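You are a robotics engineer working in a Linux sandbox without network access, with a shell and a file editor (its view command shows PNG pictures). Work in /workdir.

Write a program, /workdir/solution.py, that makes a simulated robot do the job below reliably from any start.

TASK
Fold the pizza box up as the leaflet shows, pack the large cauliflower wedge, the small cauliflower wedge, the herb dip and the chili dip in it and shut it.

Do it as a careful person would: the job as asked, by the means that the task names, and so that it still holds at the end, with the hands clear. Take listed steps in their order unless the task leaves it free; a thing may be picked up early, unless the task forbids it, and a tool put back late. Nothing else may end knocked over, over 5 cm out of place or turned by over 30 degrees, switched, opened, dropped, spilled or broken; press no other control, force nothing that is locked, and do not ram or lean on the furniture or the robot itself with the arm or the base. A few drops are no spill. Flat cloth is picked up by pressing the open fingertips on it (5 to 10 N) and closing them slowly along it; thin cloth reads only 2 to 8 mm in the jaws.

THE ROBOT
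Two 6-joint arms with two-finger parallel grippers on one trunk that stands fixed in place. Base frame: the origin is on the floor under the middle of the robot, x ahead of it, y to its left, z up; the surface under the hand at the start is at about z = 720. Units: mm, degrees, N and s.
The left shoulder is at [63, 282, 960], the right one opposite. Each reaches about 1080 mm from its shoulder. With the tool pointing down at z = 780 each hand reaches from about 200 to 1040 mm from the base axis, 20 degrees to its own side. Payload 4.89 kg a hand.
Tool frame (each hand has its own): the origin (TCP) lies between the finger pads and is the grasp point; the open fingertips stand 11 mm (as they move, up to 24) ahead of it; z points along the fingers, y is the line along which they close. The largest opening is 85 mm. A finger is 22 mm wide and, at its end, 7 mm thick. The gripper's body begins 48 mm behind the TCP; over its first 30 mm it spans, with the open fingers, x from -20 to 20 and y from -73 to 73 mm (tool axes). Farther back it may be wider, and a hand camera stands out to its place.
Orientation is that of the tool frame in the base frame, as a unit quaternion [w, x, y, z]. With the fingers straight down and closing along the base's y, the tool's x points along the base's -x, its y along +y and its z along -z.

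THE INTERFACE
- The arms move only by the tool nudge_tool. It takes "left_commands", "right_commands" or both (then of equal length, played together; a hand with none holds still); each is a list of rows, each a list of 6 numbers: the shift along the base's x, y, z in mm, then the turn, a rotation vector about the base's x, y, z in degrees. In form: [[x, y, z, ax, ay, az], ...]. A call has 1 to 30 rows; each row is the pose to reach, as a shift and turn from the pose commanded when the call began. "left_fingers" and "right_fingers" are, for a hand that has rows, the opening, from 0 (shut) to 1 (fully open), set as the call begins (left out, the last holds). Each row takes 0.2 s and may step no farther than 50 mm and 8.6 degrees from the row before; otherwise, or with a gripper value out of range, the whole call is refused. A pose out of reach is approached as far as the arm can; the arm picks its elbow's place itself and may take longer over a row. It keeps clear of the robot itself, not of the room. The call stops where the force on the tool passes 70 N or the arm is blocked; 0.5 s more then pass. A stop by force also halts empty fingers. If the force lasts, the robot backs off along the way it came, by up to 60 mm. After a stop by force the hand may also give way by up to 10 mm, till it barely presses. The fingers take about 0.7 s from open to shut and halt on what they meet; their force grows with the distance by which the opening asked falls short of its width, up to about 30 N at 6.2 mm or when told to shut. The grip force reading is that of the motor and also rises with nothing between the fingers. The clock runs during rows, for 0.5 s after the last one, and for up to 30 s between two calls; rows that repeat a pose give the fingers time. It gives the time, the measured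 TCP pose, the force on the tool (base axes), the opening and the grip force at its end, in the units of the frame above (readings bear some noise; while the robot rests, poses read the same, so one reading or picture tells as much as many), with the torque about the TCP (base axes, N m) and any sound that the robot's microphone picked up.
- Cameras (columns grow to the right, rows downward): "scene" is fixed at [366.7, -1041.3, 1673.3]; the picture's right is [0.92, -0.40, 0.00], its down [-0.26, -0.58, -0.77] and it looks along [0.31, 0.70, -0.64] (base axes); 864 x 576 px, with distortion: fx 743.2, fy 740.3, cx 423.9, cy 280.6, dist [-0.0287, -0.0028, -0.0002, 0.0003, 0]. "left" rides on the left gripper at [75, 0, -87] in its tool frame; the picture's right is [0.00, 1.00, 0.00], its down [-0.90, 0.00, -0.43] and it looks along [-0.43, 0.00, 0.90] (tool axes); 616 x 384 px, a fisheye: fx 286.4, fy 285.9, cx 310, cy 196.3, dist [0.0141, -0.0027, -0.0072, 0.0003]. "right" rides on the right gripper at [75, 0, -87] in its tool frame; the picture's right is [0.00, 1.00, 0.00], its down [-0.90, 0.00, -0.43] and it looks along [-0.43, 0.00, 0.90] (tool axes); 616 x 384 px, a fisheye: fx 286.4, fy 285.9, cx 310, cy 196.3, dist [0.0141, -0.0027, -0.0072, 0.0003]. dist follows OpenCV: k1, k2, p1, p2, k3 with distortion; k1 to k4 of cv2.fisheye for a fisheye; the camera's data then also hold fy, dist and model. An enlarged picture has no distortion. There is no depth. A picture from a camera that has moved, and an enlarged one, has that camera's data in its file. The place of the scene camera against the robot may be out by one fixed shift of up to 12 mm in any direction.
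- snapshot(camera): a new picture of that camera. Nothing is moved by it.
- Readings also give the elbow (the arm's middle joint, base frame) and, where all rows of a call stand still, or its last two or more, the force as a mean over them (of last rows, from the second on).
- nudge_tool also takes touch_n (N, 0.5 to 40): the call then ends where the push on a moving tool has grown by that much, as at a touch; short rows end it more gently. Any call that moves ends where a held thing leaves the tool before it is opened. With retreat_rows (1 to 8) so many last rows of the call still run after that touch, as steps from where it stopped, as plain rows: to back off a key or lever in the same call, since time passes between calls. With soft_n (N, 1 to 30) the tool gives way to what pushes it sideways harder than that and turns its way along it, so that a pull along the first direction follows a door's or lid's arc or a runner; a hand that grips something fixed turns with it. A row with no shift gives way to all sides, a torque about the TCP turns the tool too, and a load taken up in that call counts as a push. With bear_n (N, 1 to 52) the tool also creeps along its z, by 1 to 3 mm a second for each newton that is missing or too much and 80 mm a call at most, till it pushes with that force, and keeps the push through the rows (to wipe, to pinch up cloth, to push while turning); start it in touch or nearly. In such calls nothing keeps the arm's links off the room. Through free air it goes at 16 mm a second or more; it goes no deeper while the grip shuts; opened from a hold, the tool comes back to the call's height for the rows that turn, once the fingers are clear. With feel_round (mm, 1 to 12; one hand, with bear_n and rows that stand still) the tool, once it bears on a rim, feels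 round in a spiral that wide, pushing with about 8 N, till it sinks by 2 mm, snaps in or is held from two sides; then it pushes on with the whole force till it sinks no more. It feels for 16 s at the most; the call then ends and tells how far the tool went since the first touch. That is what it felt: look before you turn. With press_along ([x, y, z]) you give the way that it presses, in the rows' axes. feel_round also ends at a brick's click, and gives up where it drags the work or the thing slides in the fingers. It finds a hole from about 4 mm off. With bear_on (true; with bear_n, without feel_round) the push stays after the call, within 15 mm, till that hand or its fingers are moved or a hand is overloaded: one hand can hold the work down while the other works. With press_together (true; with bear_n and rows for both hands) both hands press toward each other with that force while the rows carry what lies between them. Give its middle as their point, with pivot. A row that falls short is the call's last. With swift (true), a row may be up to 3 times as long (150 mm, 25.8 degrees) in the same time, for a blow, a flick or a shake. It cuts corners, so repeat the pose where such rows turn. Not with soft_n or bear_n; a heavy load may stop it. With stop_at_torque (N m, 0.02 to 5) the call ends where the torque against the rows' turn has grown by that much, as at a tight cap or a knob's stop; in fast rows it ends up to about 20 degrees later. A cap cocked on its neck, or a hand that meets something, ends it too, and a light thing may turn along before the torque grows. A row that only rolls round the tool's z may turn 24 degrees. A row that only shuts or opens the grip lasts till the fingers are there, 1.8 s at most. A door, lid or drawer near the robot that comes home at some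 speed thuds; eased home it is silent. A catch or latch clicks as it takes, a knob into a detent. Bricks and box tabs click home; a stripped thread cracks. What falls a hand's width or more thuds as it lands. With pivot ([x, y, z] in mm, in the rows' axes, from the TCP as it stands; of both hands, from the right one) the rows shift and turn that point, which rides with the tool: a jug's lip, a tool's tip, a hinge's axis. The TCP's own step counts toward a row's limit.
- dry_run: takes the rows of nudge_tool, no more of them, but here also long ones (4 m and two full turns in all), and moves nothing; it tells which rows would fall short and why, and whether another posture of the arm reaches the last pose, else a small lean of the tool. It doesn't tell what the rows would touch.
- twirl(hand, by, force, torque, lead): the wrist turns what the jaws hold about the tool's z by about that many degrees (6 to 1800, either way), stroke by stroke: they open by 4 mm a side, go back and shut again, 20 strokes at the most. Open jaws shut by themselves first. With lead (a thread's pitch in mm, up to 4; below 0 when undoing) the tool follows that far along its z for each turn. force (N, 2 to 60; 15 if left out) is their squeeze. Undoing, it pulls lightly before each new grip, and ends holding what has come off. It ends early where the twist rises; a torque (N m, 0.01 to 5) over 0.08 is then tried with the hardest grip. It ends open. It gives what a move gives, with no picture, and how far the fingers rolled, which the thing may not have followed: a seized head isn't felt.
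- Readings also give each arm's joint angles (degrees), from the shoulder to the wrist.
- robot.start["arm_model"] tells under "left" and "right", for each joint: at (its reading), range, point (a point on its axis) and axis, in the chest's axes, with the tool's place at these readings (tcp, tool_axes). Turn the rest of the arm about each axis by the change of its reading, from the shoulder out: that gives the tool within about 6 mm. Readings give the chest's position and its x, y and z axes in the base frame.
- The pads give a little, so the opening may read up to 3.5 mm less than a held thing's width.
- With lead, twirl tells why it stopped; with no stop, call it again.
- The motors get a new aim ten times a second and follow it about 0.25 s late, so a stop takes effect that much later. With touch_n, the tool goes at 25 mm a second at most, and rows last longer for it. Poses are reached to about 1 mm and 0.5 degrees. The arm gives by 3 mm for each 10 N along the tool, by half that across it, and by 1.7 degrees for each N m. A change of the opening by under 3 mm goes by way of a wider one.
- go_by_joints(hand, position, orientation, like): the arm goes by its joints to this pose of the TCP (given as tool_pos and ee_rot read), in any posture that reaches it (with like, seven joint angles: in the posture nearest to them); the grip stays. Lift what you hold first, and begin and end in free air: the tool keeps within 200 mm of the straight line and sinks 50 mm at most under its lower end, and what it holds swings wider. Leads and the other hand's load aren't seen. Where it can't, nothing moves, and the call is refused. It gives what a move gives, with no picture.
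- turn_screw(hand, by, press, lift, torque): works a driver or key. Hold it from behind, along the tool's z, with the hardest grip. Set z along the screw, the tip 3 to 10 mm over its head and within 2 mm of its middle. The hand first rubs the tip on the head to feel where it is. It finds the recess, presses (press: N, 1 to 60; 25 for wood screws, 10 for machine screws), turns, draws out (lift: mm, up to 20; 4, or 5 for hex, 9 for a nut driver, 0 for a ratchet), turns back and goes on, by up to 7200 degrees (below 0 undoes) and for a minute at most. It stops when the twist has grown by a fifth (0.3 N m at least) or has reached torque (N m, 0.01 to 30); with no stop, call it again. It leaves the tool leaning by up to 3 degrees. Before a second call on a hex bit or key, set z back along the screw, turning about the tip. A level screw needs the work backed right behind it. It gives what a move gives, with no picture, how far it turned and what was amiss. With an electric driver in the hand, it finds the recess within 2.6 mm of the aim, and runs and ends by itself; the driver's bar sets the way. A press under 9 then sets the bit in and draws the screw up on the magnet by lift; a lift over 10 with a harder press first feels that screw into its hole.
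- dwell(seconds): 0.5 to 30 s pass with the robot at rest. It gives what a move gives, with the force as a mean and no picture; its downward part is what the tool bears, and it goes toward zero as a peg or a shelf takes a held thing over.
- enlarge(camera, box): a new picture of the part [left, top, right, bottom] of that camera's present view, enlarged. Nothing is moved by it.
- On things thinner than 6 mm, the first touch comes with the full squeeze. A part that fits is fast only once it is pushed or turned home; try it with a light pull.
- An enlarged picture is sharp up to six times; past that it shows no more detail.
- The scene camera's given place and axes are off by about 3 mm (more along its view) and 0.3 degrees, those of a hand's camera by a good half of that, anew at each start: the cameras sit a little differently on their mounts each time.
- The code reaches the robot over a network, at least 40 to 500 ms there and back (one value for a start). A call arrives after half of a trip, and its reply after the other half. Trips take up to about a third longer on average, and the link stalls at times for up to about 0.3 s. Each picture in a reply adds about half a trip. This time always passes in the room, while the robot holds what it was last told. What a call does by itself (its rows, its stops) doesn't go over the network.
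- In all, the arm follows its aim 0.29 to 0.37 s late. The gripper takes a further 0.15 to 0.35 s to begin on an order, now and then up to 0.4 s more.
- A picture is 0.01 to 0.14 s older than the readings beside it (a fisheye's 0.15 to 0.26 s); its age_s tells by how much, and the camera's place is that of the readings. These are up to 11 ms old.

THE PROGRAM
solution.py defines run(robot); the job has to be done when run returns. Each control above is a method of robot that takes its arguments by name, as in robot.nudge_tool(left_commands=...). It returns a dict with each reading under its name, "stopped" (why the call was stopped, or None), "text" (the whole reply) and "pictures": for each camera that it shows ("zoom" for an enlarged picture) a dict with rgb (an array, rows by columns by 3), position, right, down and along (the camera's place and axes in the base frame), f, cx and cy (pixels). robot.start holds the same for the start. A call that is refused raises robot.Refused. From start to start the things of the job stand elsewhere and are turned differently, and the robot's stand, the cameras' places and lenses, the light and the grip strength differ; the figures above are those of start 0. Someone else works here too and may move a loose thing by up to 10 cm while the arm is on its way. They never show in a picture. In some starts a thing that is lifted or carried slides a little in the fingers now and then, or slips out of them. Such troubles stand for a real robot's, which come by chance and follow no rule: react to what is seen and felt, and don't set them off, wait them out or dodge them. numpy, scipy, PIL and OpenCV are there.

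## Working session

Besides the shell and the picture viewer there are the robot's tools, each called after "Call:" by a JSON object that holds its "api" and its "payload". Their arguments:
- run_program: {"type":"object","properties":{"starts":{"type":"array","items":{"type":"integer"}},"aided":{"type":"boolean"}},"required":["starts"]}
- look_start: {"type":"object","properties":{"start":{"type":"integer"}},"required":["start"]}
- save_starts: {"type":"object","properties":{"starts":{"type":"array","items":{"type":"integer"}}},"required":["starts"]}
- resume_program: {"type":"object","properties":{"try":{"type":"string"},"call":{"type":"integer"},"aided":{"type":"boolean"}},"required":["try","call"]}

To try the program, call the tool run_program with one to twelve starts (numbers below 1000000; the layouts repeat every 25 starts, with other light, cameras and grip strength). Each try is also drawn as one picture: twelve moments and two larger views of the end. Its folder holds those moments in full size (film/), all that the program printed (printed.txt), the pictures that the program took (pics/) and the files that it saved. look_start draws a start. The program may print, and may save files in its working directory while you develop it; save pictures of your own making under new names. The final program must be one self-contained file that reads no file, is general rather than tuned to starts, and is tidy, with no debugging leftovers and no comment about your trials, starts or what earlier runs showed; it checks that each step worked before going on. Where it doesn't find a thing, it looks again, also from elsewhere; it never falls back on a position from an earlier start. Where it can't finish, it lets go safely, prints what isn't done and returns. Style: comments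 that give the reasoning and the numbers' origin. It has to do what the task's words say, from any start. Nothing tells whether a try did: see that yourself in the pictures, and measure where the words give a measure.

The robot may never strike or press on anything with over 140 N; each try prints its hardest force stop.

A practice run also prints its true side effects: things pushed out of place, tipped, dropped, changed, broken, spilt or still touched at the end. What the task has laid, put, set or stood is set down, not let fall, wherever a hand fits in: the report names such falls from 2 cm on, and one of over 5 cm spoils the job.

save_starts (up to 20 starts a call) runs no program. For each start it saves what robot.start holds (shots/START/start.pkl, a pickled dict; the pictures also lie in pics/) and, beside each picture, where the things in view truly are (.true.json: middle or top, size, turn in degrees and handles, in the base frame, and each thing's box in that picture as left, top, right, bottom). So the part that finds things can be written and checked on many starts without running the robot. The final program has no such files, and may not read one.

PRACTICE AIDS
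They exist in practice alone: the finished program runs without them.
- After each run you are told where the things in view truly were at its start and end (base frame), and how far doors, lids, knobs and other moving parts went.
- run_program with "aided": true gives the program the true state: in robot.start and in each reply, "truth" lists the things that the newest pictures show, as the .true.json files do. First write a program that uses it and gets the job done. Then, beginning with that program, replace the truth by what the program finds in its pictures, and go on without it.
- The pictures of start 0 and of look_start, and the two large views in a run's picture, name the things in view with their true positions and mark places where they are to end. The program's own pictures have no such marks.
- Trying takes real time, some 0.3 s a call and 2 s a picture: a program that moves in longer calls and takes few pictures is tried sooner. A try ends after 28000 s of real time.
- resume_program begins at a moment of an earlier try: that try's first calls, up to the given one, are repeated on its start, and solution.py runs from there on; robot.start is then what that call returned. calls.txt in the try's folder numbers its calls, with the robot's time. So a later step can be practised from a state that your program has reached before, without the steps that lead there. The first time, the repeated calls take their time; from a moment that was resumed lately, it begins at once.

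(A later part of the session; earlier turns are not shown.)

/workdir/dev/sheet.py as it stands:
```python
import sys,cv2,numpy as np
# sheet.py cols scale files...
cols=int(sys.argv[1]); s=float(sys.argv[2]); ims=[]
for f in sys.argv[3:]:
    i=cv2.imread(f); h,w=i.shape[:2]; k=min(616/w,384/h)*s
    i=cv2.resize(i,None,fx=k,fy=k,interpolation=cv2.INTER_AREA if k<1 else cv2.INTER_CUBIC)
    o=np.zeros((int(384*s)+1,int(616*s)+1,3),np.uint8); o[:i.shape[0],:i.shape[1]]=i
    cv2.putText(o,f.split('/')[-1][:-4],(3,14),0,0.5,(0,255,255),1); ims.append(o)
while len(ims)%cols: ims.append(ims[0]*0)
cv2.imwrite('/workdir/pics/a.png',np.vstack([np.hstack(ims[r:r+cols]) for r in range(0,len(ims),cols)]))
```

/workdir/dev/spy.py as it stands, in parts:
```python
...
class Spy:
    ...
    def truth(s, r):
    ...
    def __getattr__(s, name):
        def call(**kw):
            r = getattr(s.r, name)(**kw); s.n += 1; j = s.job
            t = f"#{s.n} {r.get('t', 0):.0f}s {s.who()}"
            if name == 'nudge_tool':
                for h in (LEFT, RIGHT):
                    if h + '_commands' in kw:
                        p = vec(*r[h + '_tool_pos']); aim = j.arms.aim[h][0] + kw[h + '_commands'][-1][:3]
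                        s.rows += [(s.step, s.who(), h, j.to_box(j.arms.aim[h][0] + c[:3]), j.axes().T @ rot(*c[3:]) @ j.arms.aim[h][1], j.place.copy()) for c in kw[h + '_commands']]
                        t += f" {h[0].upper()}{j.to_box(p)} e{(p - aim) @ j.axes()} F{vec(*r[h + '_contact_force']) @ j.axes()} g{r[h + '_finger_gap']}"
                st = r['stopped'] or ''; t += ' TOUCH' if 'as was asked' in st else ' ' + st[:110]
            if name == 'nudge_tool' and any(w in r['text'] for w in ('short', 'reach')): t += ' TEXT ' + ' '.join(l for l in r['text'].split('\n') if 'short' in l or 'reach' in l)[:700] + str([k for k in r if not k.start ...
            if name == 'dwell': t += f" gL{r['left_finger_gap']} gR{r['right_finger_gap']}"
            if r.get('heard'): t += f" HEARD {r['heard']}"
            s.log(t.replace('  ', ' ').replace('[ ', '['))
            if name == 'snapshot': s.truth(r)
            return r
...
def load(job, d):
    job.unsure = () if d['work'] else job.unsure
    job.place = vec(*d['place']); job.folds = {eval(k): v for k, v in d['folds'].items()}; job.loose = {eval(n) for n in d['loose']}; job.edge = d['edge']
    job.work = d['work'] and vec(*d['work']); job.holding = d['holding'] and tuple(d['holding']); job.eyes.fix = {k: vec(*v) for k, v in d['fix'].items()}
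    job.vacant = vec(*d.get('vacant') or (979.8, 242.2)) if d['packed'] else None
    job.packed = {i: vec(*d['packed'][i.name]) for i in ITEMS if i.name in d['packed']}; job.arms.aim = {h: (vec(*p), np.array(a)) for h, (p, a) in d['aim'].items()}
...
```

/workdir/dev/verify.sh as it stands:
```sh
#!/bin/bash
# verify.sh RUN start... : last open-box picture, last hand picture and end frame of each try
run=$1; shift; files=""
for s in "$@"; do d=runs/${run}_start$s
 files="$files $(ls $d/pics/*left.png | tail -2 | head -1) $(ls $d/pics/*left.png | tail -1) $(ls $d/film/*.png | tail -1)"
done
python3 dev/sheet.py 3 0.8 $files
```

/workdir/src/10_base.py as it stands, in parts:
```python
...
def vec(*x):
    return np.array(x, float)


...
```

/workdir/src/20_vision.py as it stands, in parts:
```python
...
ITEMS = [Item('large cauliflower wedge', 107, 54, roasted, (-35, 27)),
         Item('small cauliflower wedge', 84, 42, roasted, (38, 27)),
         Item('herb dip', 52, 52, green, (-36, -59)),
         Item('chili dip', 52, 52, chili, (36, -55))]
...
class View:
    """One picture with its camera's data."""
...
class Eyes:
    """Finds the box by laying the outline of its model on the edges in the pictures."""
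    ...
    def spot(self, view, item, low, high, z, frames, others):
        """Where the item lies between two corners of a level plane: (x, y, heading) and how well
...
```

```bash
cd /workdir; dev/verify.sh 072 144 123 124 125; cp pics/a.png pics/v1.png; dev/verify.sh 072 126 127 129 130; cp pics/a.png pics/v2.png; dev/verify.sh 072 131 132 133 142; cp pics/a.png pics/v3.png; sed -n 20,110p runs/072_start124/calls.txt | paste -sd'|' | sed 's/nudge_tool/n/g'; ls runs/072_start124/pics/*.png | sed -n 1,30p | xargs -n1 basename | paste -sd' '; sed -n 299,375p src/40_job.py
```

```text
20 36.9 s n|21 38.3 s n|22 40.2 s n|23 41.3 s n|24 42.5 s n|25 44.4 s n|26 44.6 s snapshot|27 44.8 s snapshot|28 48.1 s n|29 49.7 s n|30 51.4 s n|31 52.7 s n|32 54.5 s n|33 55.6 s n|34 56.9 s n|35 58.8 s n|36 58.9 s snapshot|37 59.2 s snapshot|38 62.7 s n|39 64.4 s n|40 66.0 s n|41 67.3 s n|42 69.1 s n|43 70.2 s n|44 71.4 s n|45 73.3 s n|46 73.5 s snapshot|47 73.7 s snapshot|48 77.1 s n|49 78.7 s n|50 80.3 s n|51 81.7 s n|52 83.2 s n|53 84.3 s n|54 85.5 s n|55 87.4 s n|56 87.6 s snapshot|57 87.8 s snapshot|58 91.2 s n|59 92.9 s n|60 94.6 s n|61 96.0 s n|62 97.5 s n|63 99.5 s n|64 100.6 s n|65 103.4 s n|66 103.5 s snapshot|67 103.7 s snapshot|68 105.8 s n|69 105.9 s snapshot|70 106.1 s snapshot|71 110.3 s n|72 110.4 s snapshot|73 110.6 s snapshot|74 112.2 s n|75 116.5 s n|76 121.8 s n|77 124.3 s n|78 126.5 s n|79 126.6 s snapshot|80 131.6 s n|81 132.8 s n|82 135.4 s n|83 137.4 s n|84 138.9 s n|85 140.1 s n|86 141.5 s n|87 142.4 s n|88 145.5 s n|89 147.9 s n|90 153.1 s n|91 155.1 s n|92 157.2 s n|93 157.4 s snapshot|94 162.4 s n|95 166.3 s n|96 167.5 s n|97 174.1 s dwell|98 176.0 s n|99 177.0 s n|100 180.5 s n|101 180.7 s snapshot|102 186.1 s n|103 187.8 s n|104 188.8 s n|105 190.1 s n|106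 191.4 s n|107 192.8 s n|108 194.1 s n|109 199.1 s n|110 200.8 s n
000_left.png 000_right.png 000_scene.png 007_right.png 020_left.png 021_right.png 032_left.png 033_right.png 044_left.png 045_right.png 056_left.png 057_right.png 068_left.png 069_right.png 081_left.png 082_right.png 084_left.png 085_right.png 088_left.png 089_right.png 097_right.png 115_right.png 125_right.png 145_right.png 162_right.png 177_left.png 178_right.png 185_left.png 201_left.png 215_left.png
        raise Trouble('a panel slips off the finger')

    def bend(self, name, last, seconds=6):
        """Fold a side, a wing or the flap to `last` degrees with the right hand's outer pad."""
        kind = name if name == 'flap' else name[0]
        # Where along the crease the finger works, the panel's width, how far from the crease the
        # fingertip rides over it, and the push on its edge that lifts it.
        along, width, ride, push = {'side': (-55, 54.8, 43, 12), 'wing': (-275, 47, 34, 12),
                                    'flap': (0, 46, 33.5, 8)}[kind]
        crease, way = vec(*PANELS[name][1]) + (0, along), vec(*PANELS[name][2])
        yaw = 0 if kind == 'flap' else 90
        tool = pad(yaw, OPEN, way)

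        def pose(a, z, lean=3):
            return self.at((*crease + a * way, z), yaw, lean * way, tool)

        def riding(t):
            a, z = polar(ride, t) + polar(CARD / 2, t - 90)
            return pose(a, z + CARD / 2)

        # On the way up the fingertip stays 12 mm below the panel's edge, so it cannot slip off.
        if way[0] < 0:
            # A near panel overhangs the table, so the finger starts below it.
            self.over(RIGHT, pose(width + 8, -12, 15), OPEN)
            path = [pose(width * cos(t) - 6.6 + t / 25, width * sin(t) - 12,
                         15 * min(1, (90 - t) / 40)) for t in range(0, 65, 8)]
        else:
            flat = self.folds.get(name, 0) < 15
            if flat:
                # Lifted to 40 degrees it falls back to 20, which lets the finger below its edge.
                self.lift_edge(RIGHT, pose, way, width, width, push)
                self.go(RIGHT, pose(width + 4, width * sin(40)), pose(width + 7, 15),
                        pose(width + 6, 2), step=20)
            else:
                self.over(RIGHT, pose(width + 7, 6), OPEN)
            path = [pose(width * cos(t) - 3, max(2 if flat else 5, width * sin(t) - 12))
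                    for t in range(16, 65, 8)]
        self.go(RIGHT, *path, *map(riding, np.linspace(min(80, last), last, 6)), turn=8.5, rest=1)
        # The arm gives under the crease's push; the fingertip's true place tells the true angle.
        aim = last
        for _ in range(3):
            q = self.where(RIGHT, tool)
            a, z = (q[:2] - crease) @ way, q[2] - CARD / 2
            angle = heading((a, z)) + np.degrees(CARD / 2 / np.hypot(a, z))
            if angle > last - 1.5 or norm(self.force(RIGHT)) > 25:
                break
            aim += 1.4 * (last - angle)
            self.go(RIGHT, riding(aim), rest=1)
        self.arms.wait(seconds)
        rest = KEPT * last
        a, z = width * cos(rest), ride * sin(rest)
        self.go(RIGHT, *map(riding, np.linspace(last, rest + 5, 3)[1:]), pose(a + 18, z + 4),
                pose(a + 22, 90), step=25)
        self.folds[name] = rest
        self.loose.add(name)

    def crease(self, name, last, least, most):
        """Bend a panel till it stays at `least` degrees or more, going up to `most` for it."""
        for _ in range(3):
            if self.folds.get(name, 0) >= least:
                return
            self.bend(name, last)
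            self.look(RIGHT, measure={name: range(0, 121, 6)})
            if self.folds[name] > least - 15:
                last = min(most, last + (least + 3 - self.folds[name]) / KEPT)
        if self.folds[name] < least - 3:
            raise Trouble(f'a panel stays at {self.folds[name]:.0f} degrees')

    def sides(self):
        """Step 2.  Under 80 degrees a side would hold its ear in the inner wall's way."""
        self.hold(LEFT, 45)
        for s in (-1, 1):
            for e in (-1, 1):
                # The flat walls bend the ears outward as the side comes down on them.
                if ('ear', s, e) not in self.loose:
                    self.folds['ear', s, e] = -14
                    self.loose.add(('ear', s, e))
```

View /workdir/pics/v1.png

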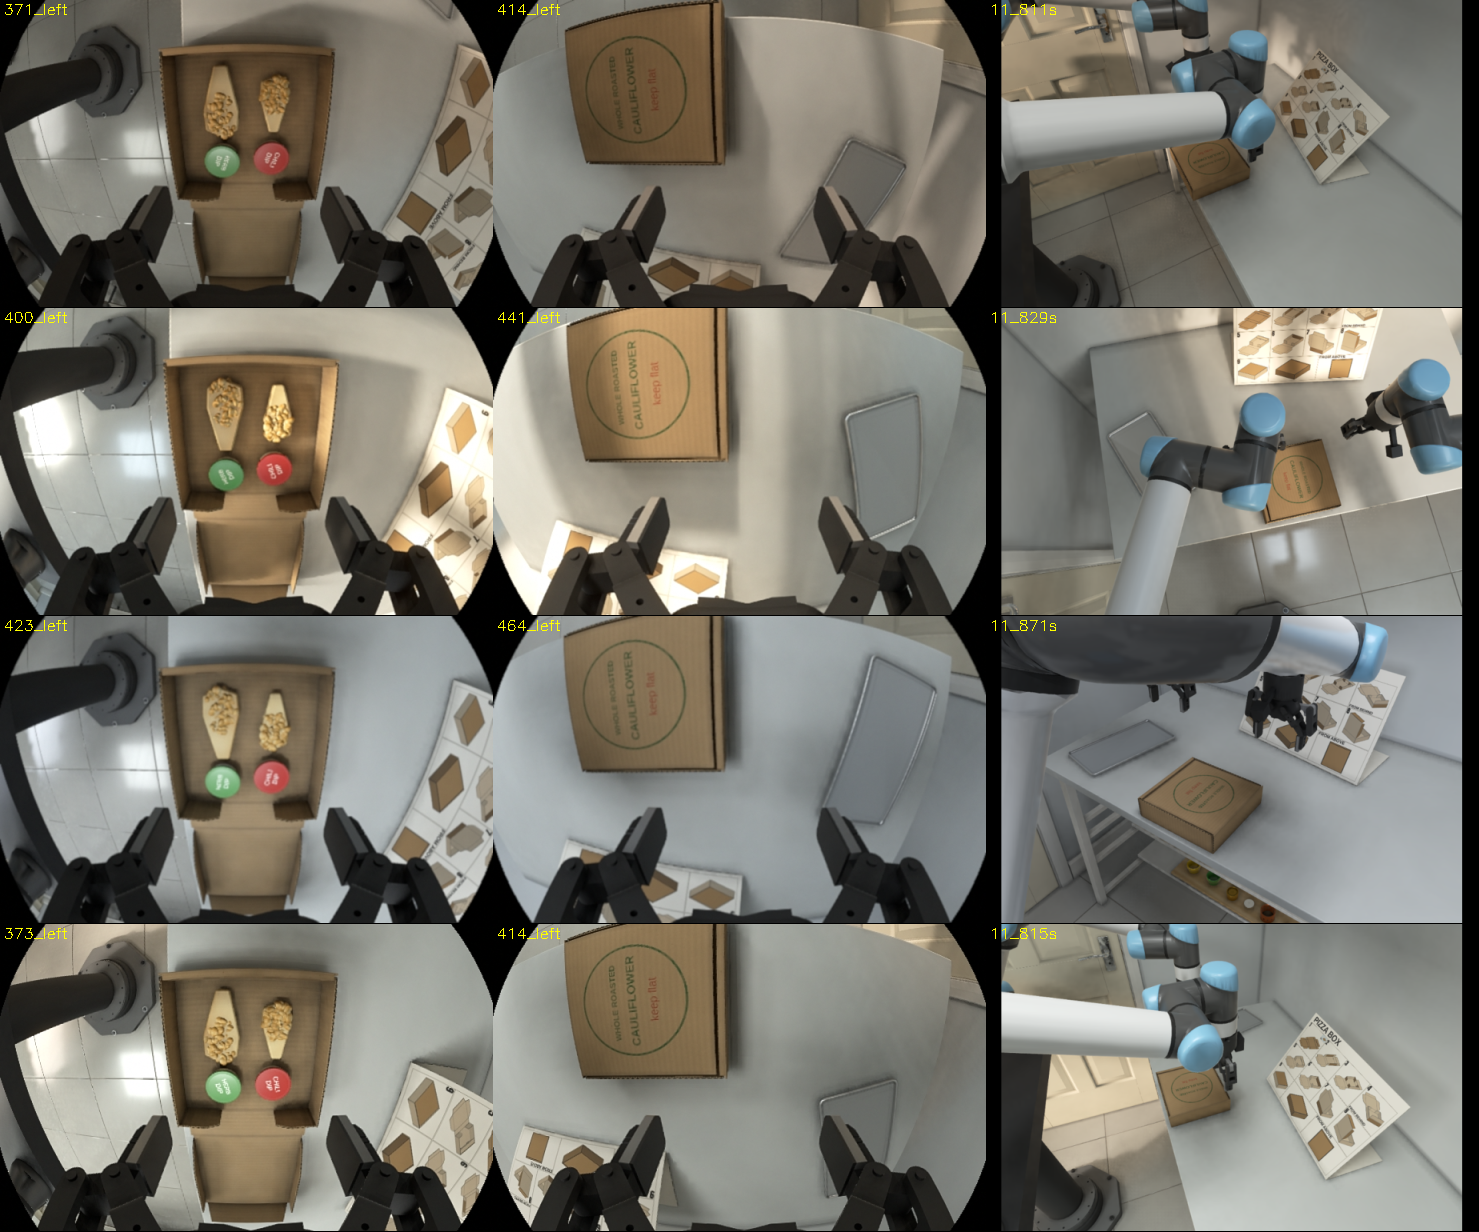

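View /workdir/pics/v2.png

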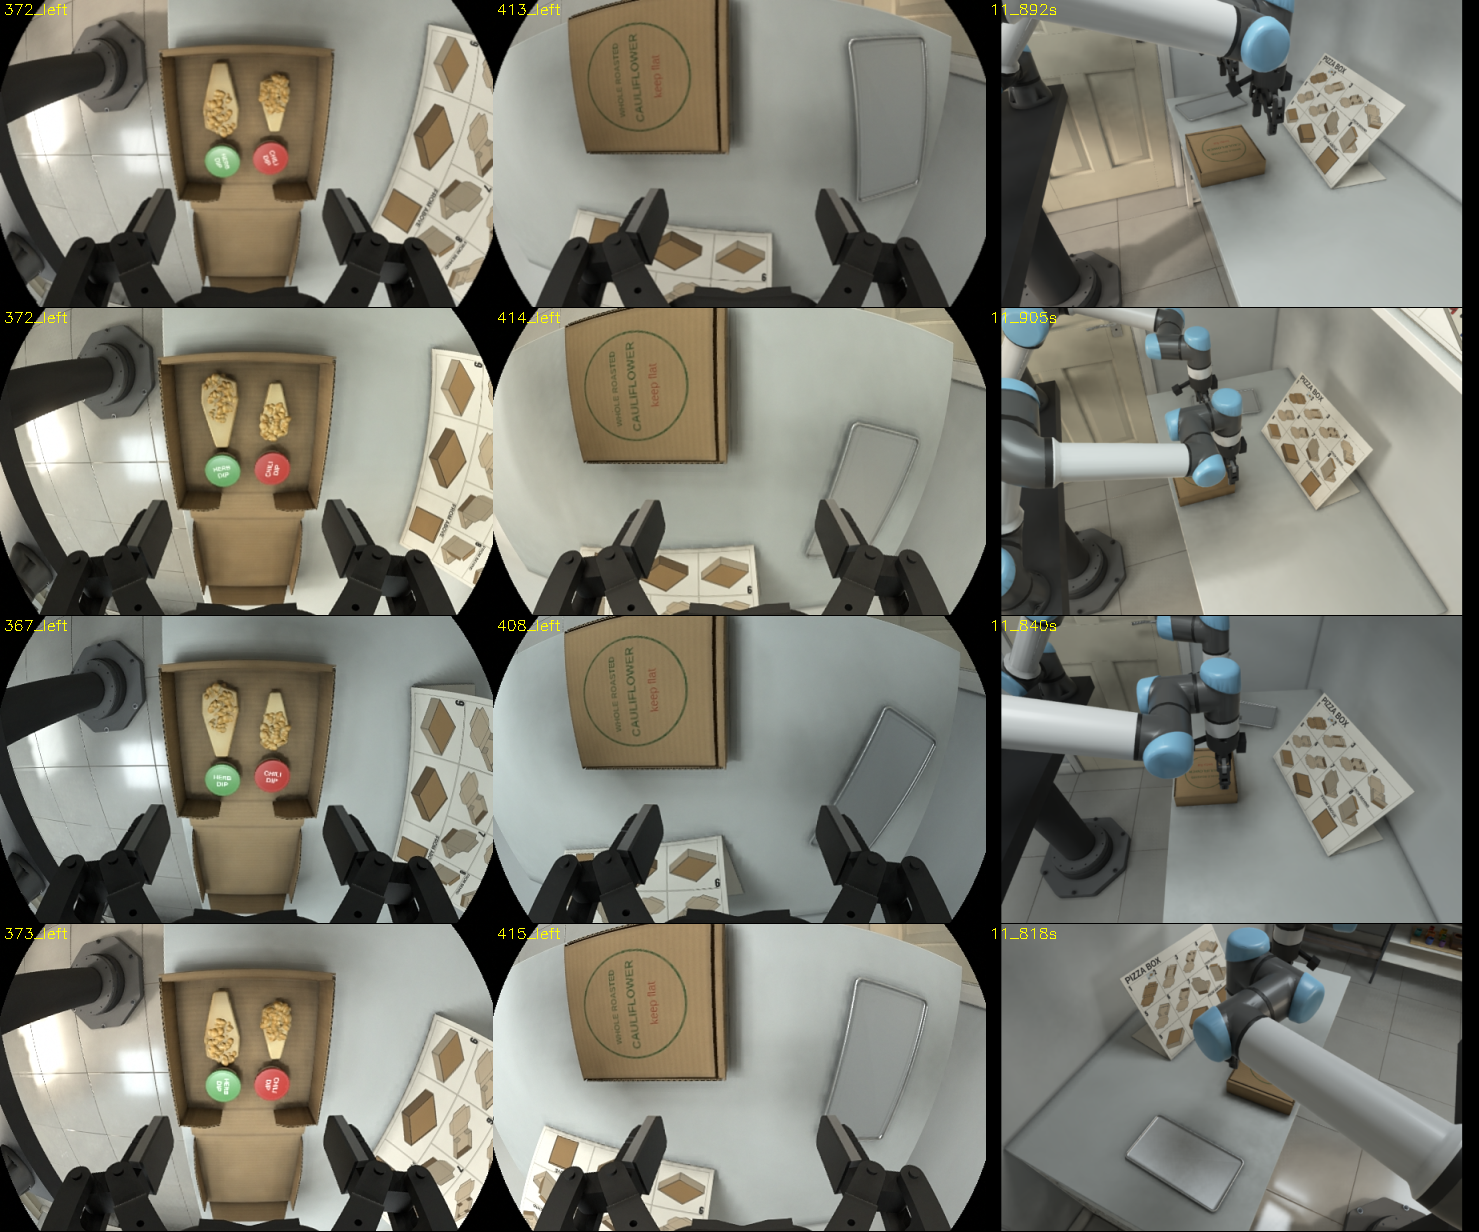

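View /workdir/pics/v3.png

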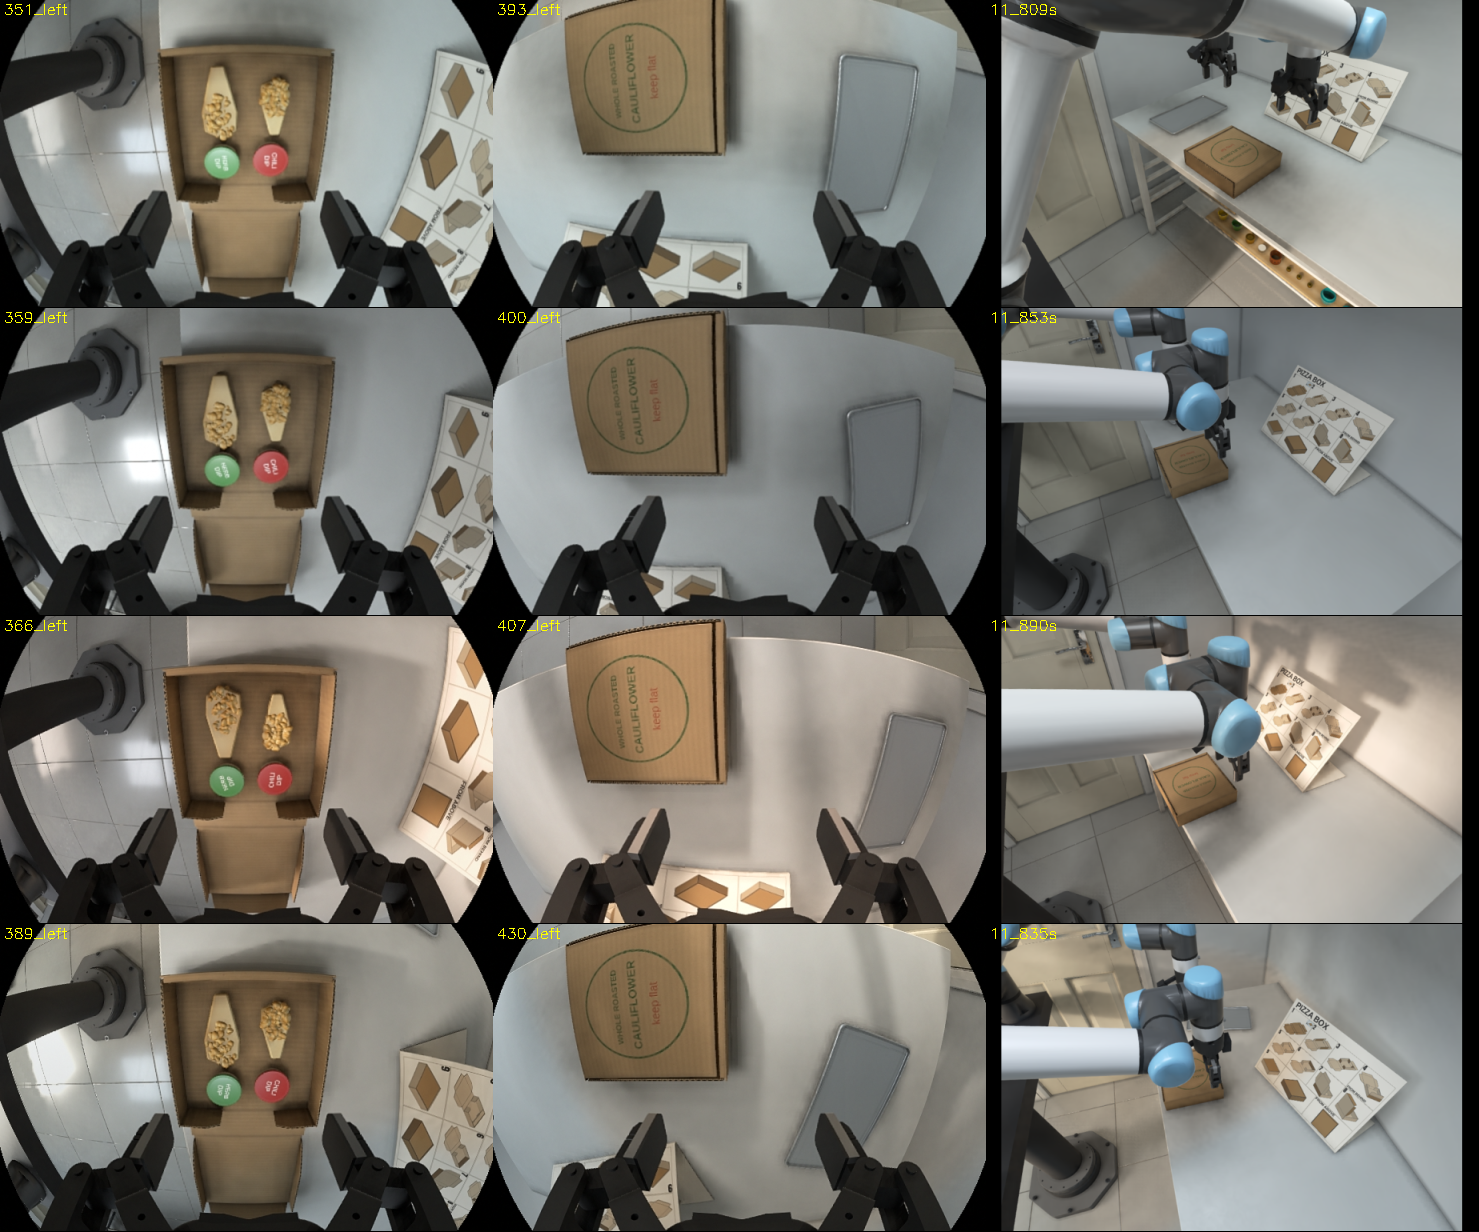

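```bash
cd /workdir/dev; cat > tev.py <<'E'
from tv3 import *
for d,it in (('071_start103',ITEMS[2]),('072_start126',ITEMS[3]),('072_start133',ITEMS[2])):
    T=lay.truth(int(d.split('start')[1])%25)[it.name]['centre']; E=Eyes(); print(d,it.name,'start',T)
    for f in sorted(glob.glob(f'/workdir/runs/{d}/pics/*_left.png'))[-22:]:
        v=View('left',cam.load(f))
        if v.position[1]<150: continue
        c=vec(*T[:2]); p,s=E.spot(v,it,c-130,c+130,742,{},[]); print('  ',os.path.basename(f),int(v.position[2]),None if p is None else p[:2]-c,round(s,2))
E
python3 tev.py; cd ..; python3 dev/sheet.py 2 1.1 runs/072_start124/pics/{097_right,115_right}.png
```

```text
071_start103 herb dip start [730.0, 283.0, 734.0]
   300_left.png 1056 [0. 0.] 0.82
   303_left.png 928 [-2. -2.] 0.92
   307_left.png 862 [-3. -2.] 0.85
   323_left.png 1054 [0. 0.] 0.82
   327_left.png 930 [ 1. -1.] 0.55
   330_left.png 866 [ 39. -41.] 0.61
   336_left.png 1056 None 0
   340_left.png 1059 [ 38. -39.] 0.56
   343_left.png 929 [ 40. -39.] 0.45
   347_left.png 866 [ 40. -40.] 0.73
   362_left.png 1057 None 0
   365_left.png 931 None 0
   369_left.png 867 None 0
072_start126 chili dip start [693.0, 229.0, 734.0]
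   279_left.png 862 [-1.  0.] 0.88
   296_left.png 1055 [-1.  0.] 0.88
   299_left.png 924 [ 0. -1.] 0.84
   302_left.png 861 [-1. -1.] 0.79
   319_left.png 1055 [-1.  0.] 0.86
   322_left.png 929 [-1. -1.] 0.89
   326_left.png 866 [ 0. -2.] 0.86
   341_left.png 1056 [-1.  0.] 0.86
   345_left.png 927 [ 0. -1.] 0.81
   348_left.png 865 [73. 37.] 0.89
   354_left.png 1058 [72. 39.] 0.63
   357_left.png 928 [72. 38.] 0.92
   360_left.png 867 [72. 37.] 0.88
072_start133 herb dip start [968.0, 319.0, 734.0]
   273_left.png 860 [4. 5.] 0.37
   290_left.png 1058 [ 1. -4.] 0.8
   293_left.png 928 [ 2. -5.] 0.77
   296_left.png 862 [ 5. -6.] 0.69
   313_left.png 1056 [ 1. -4.] 0.79
   317_left.png 929 [ 1. -4.] 0.95
   320_left.png 865 [-52.  48.] 0.93
   326_left.png 1058 [-54.  45.] 0.89
   329_left.png 931 [-55.  45.] 0.56
   332_left.png 867 [-55.  44.] 0.57
   348_left.png 1058 None 0
   351_left.png 928 None 0
   354_left.png 864 None 0
```

View /workdir/pics/a.png

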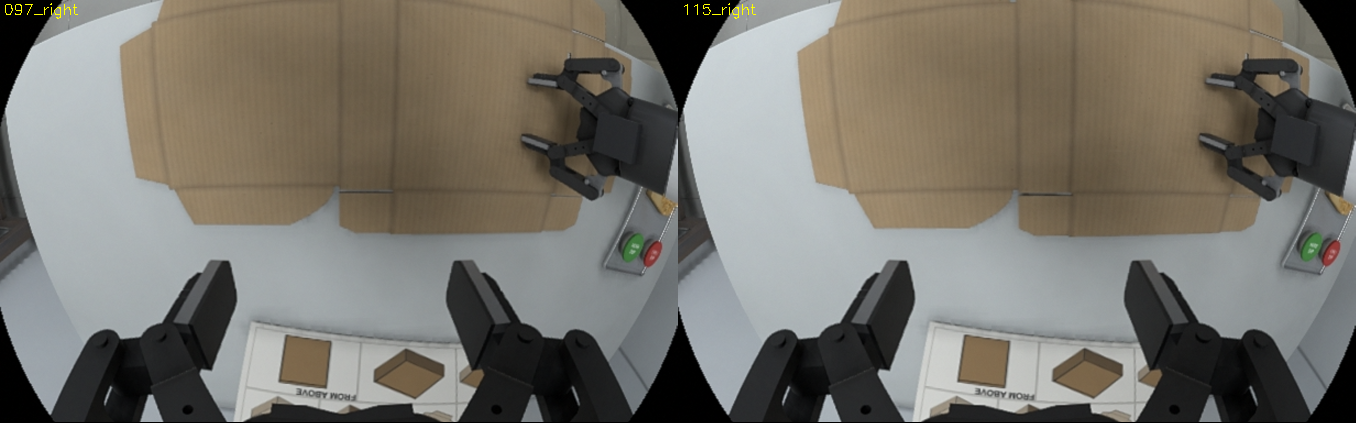

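```bash
cd /workdir; md5sum solution.py dev/final_v3.py; wc -l solution.py; grep -nE "^(import|from) |open\(|print\(|truth|pickle|imwrite" solution.py; grep -niE "#.*\b(trial|trials|runs?|start [0-9]+|debug|todo|earlier)\b" solution.py
```

```text
284cb91e3a86122bdbe38c06f06bd840  solution.py
284cb91e3a86122bdbe38c06f06bd840  dev/final_v3.py
1547 solution.py
10:from functools import partial
12:import cv2
13:import numpy as np
14:from scipy.optimize import least_squares
15:from scipy.spatial.transform import Rotation
1532:                print(f'Could not {name}: {trouble}.')
1536:                print(f'Letting go: {trouble}.')
1545:            print('Not done: ' + '; '.join(name for name, _, _ in steps[done:]) + '.')
1547:    print('The box is folded, packed and shut.')
```

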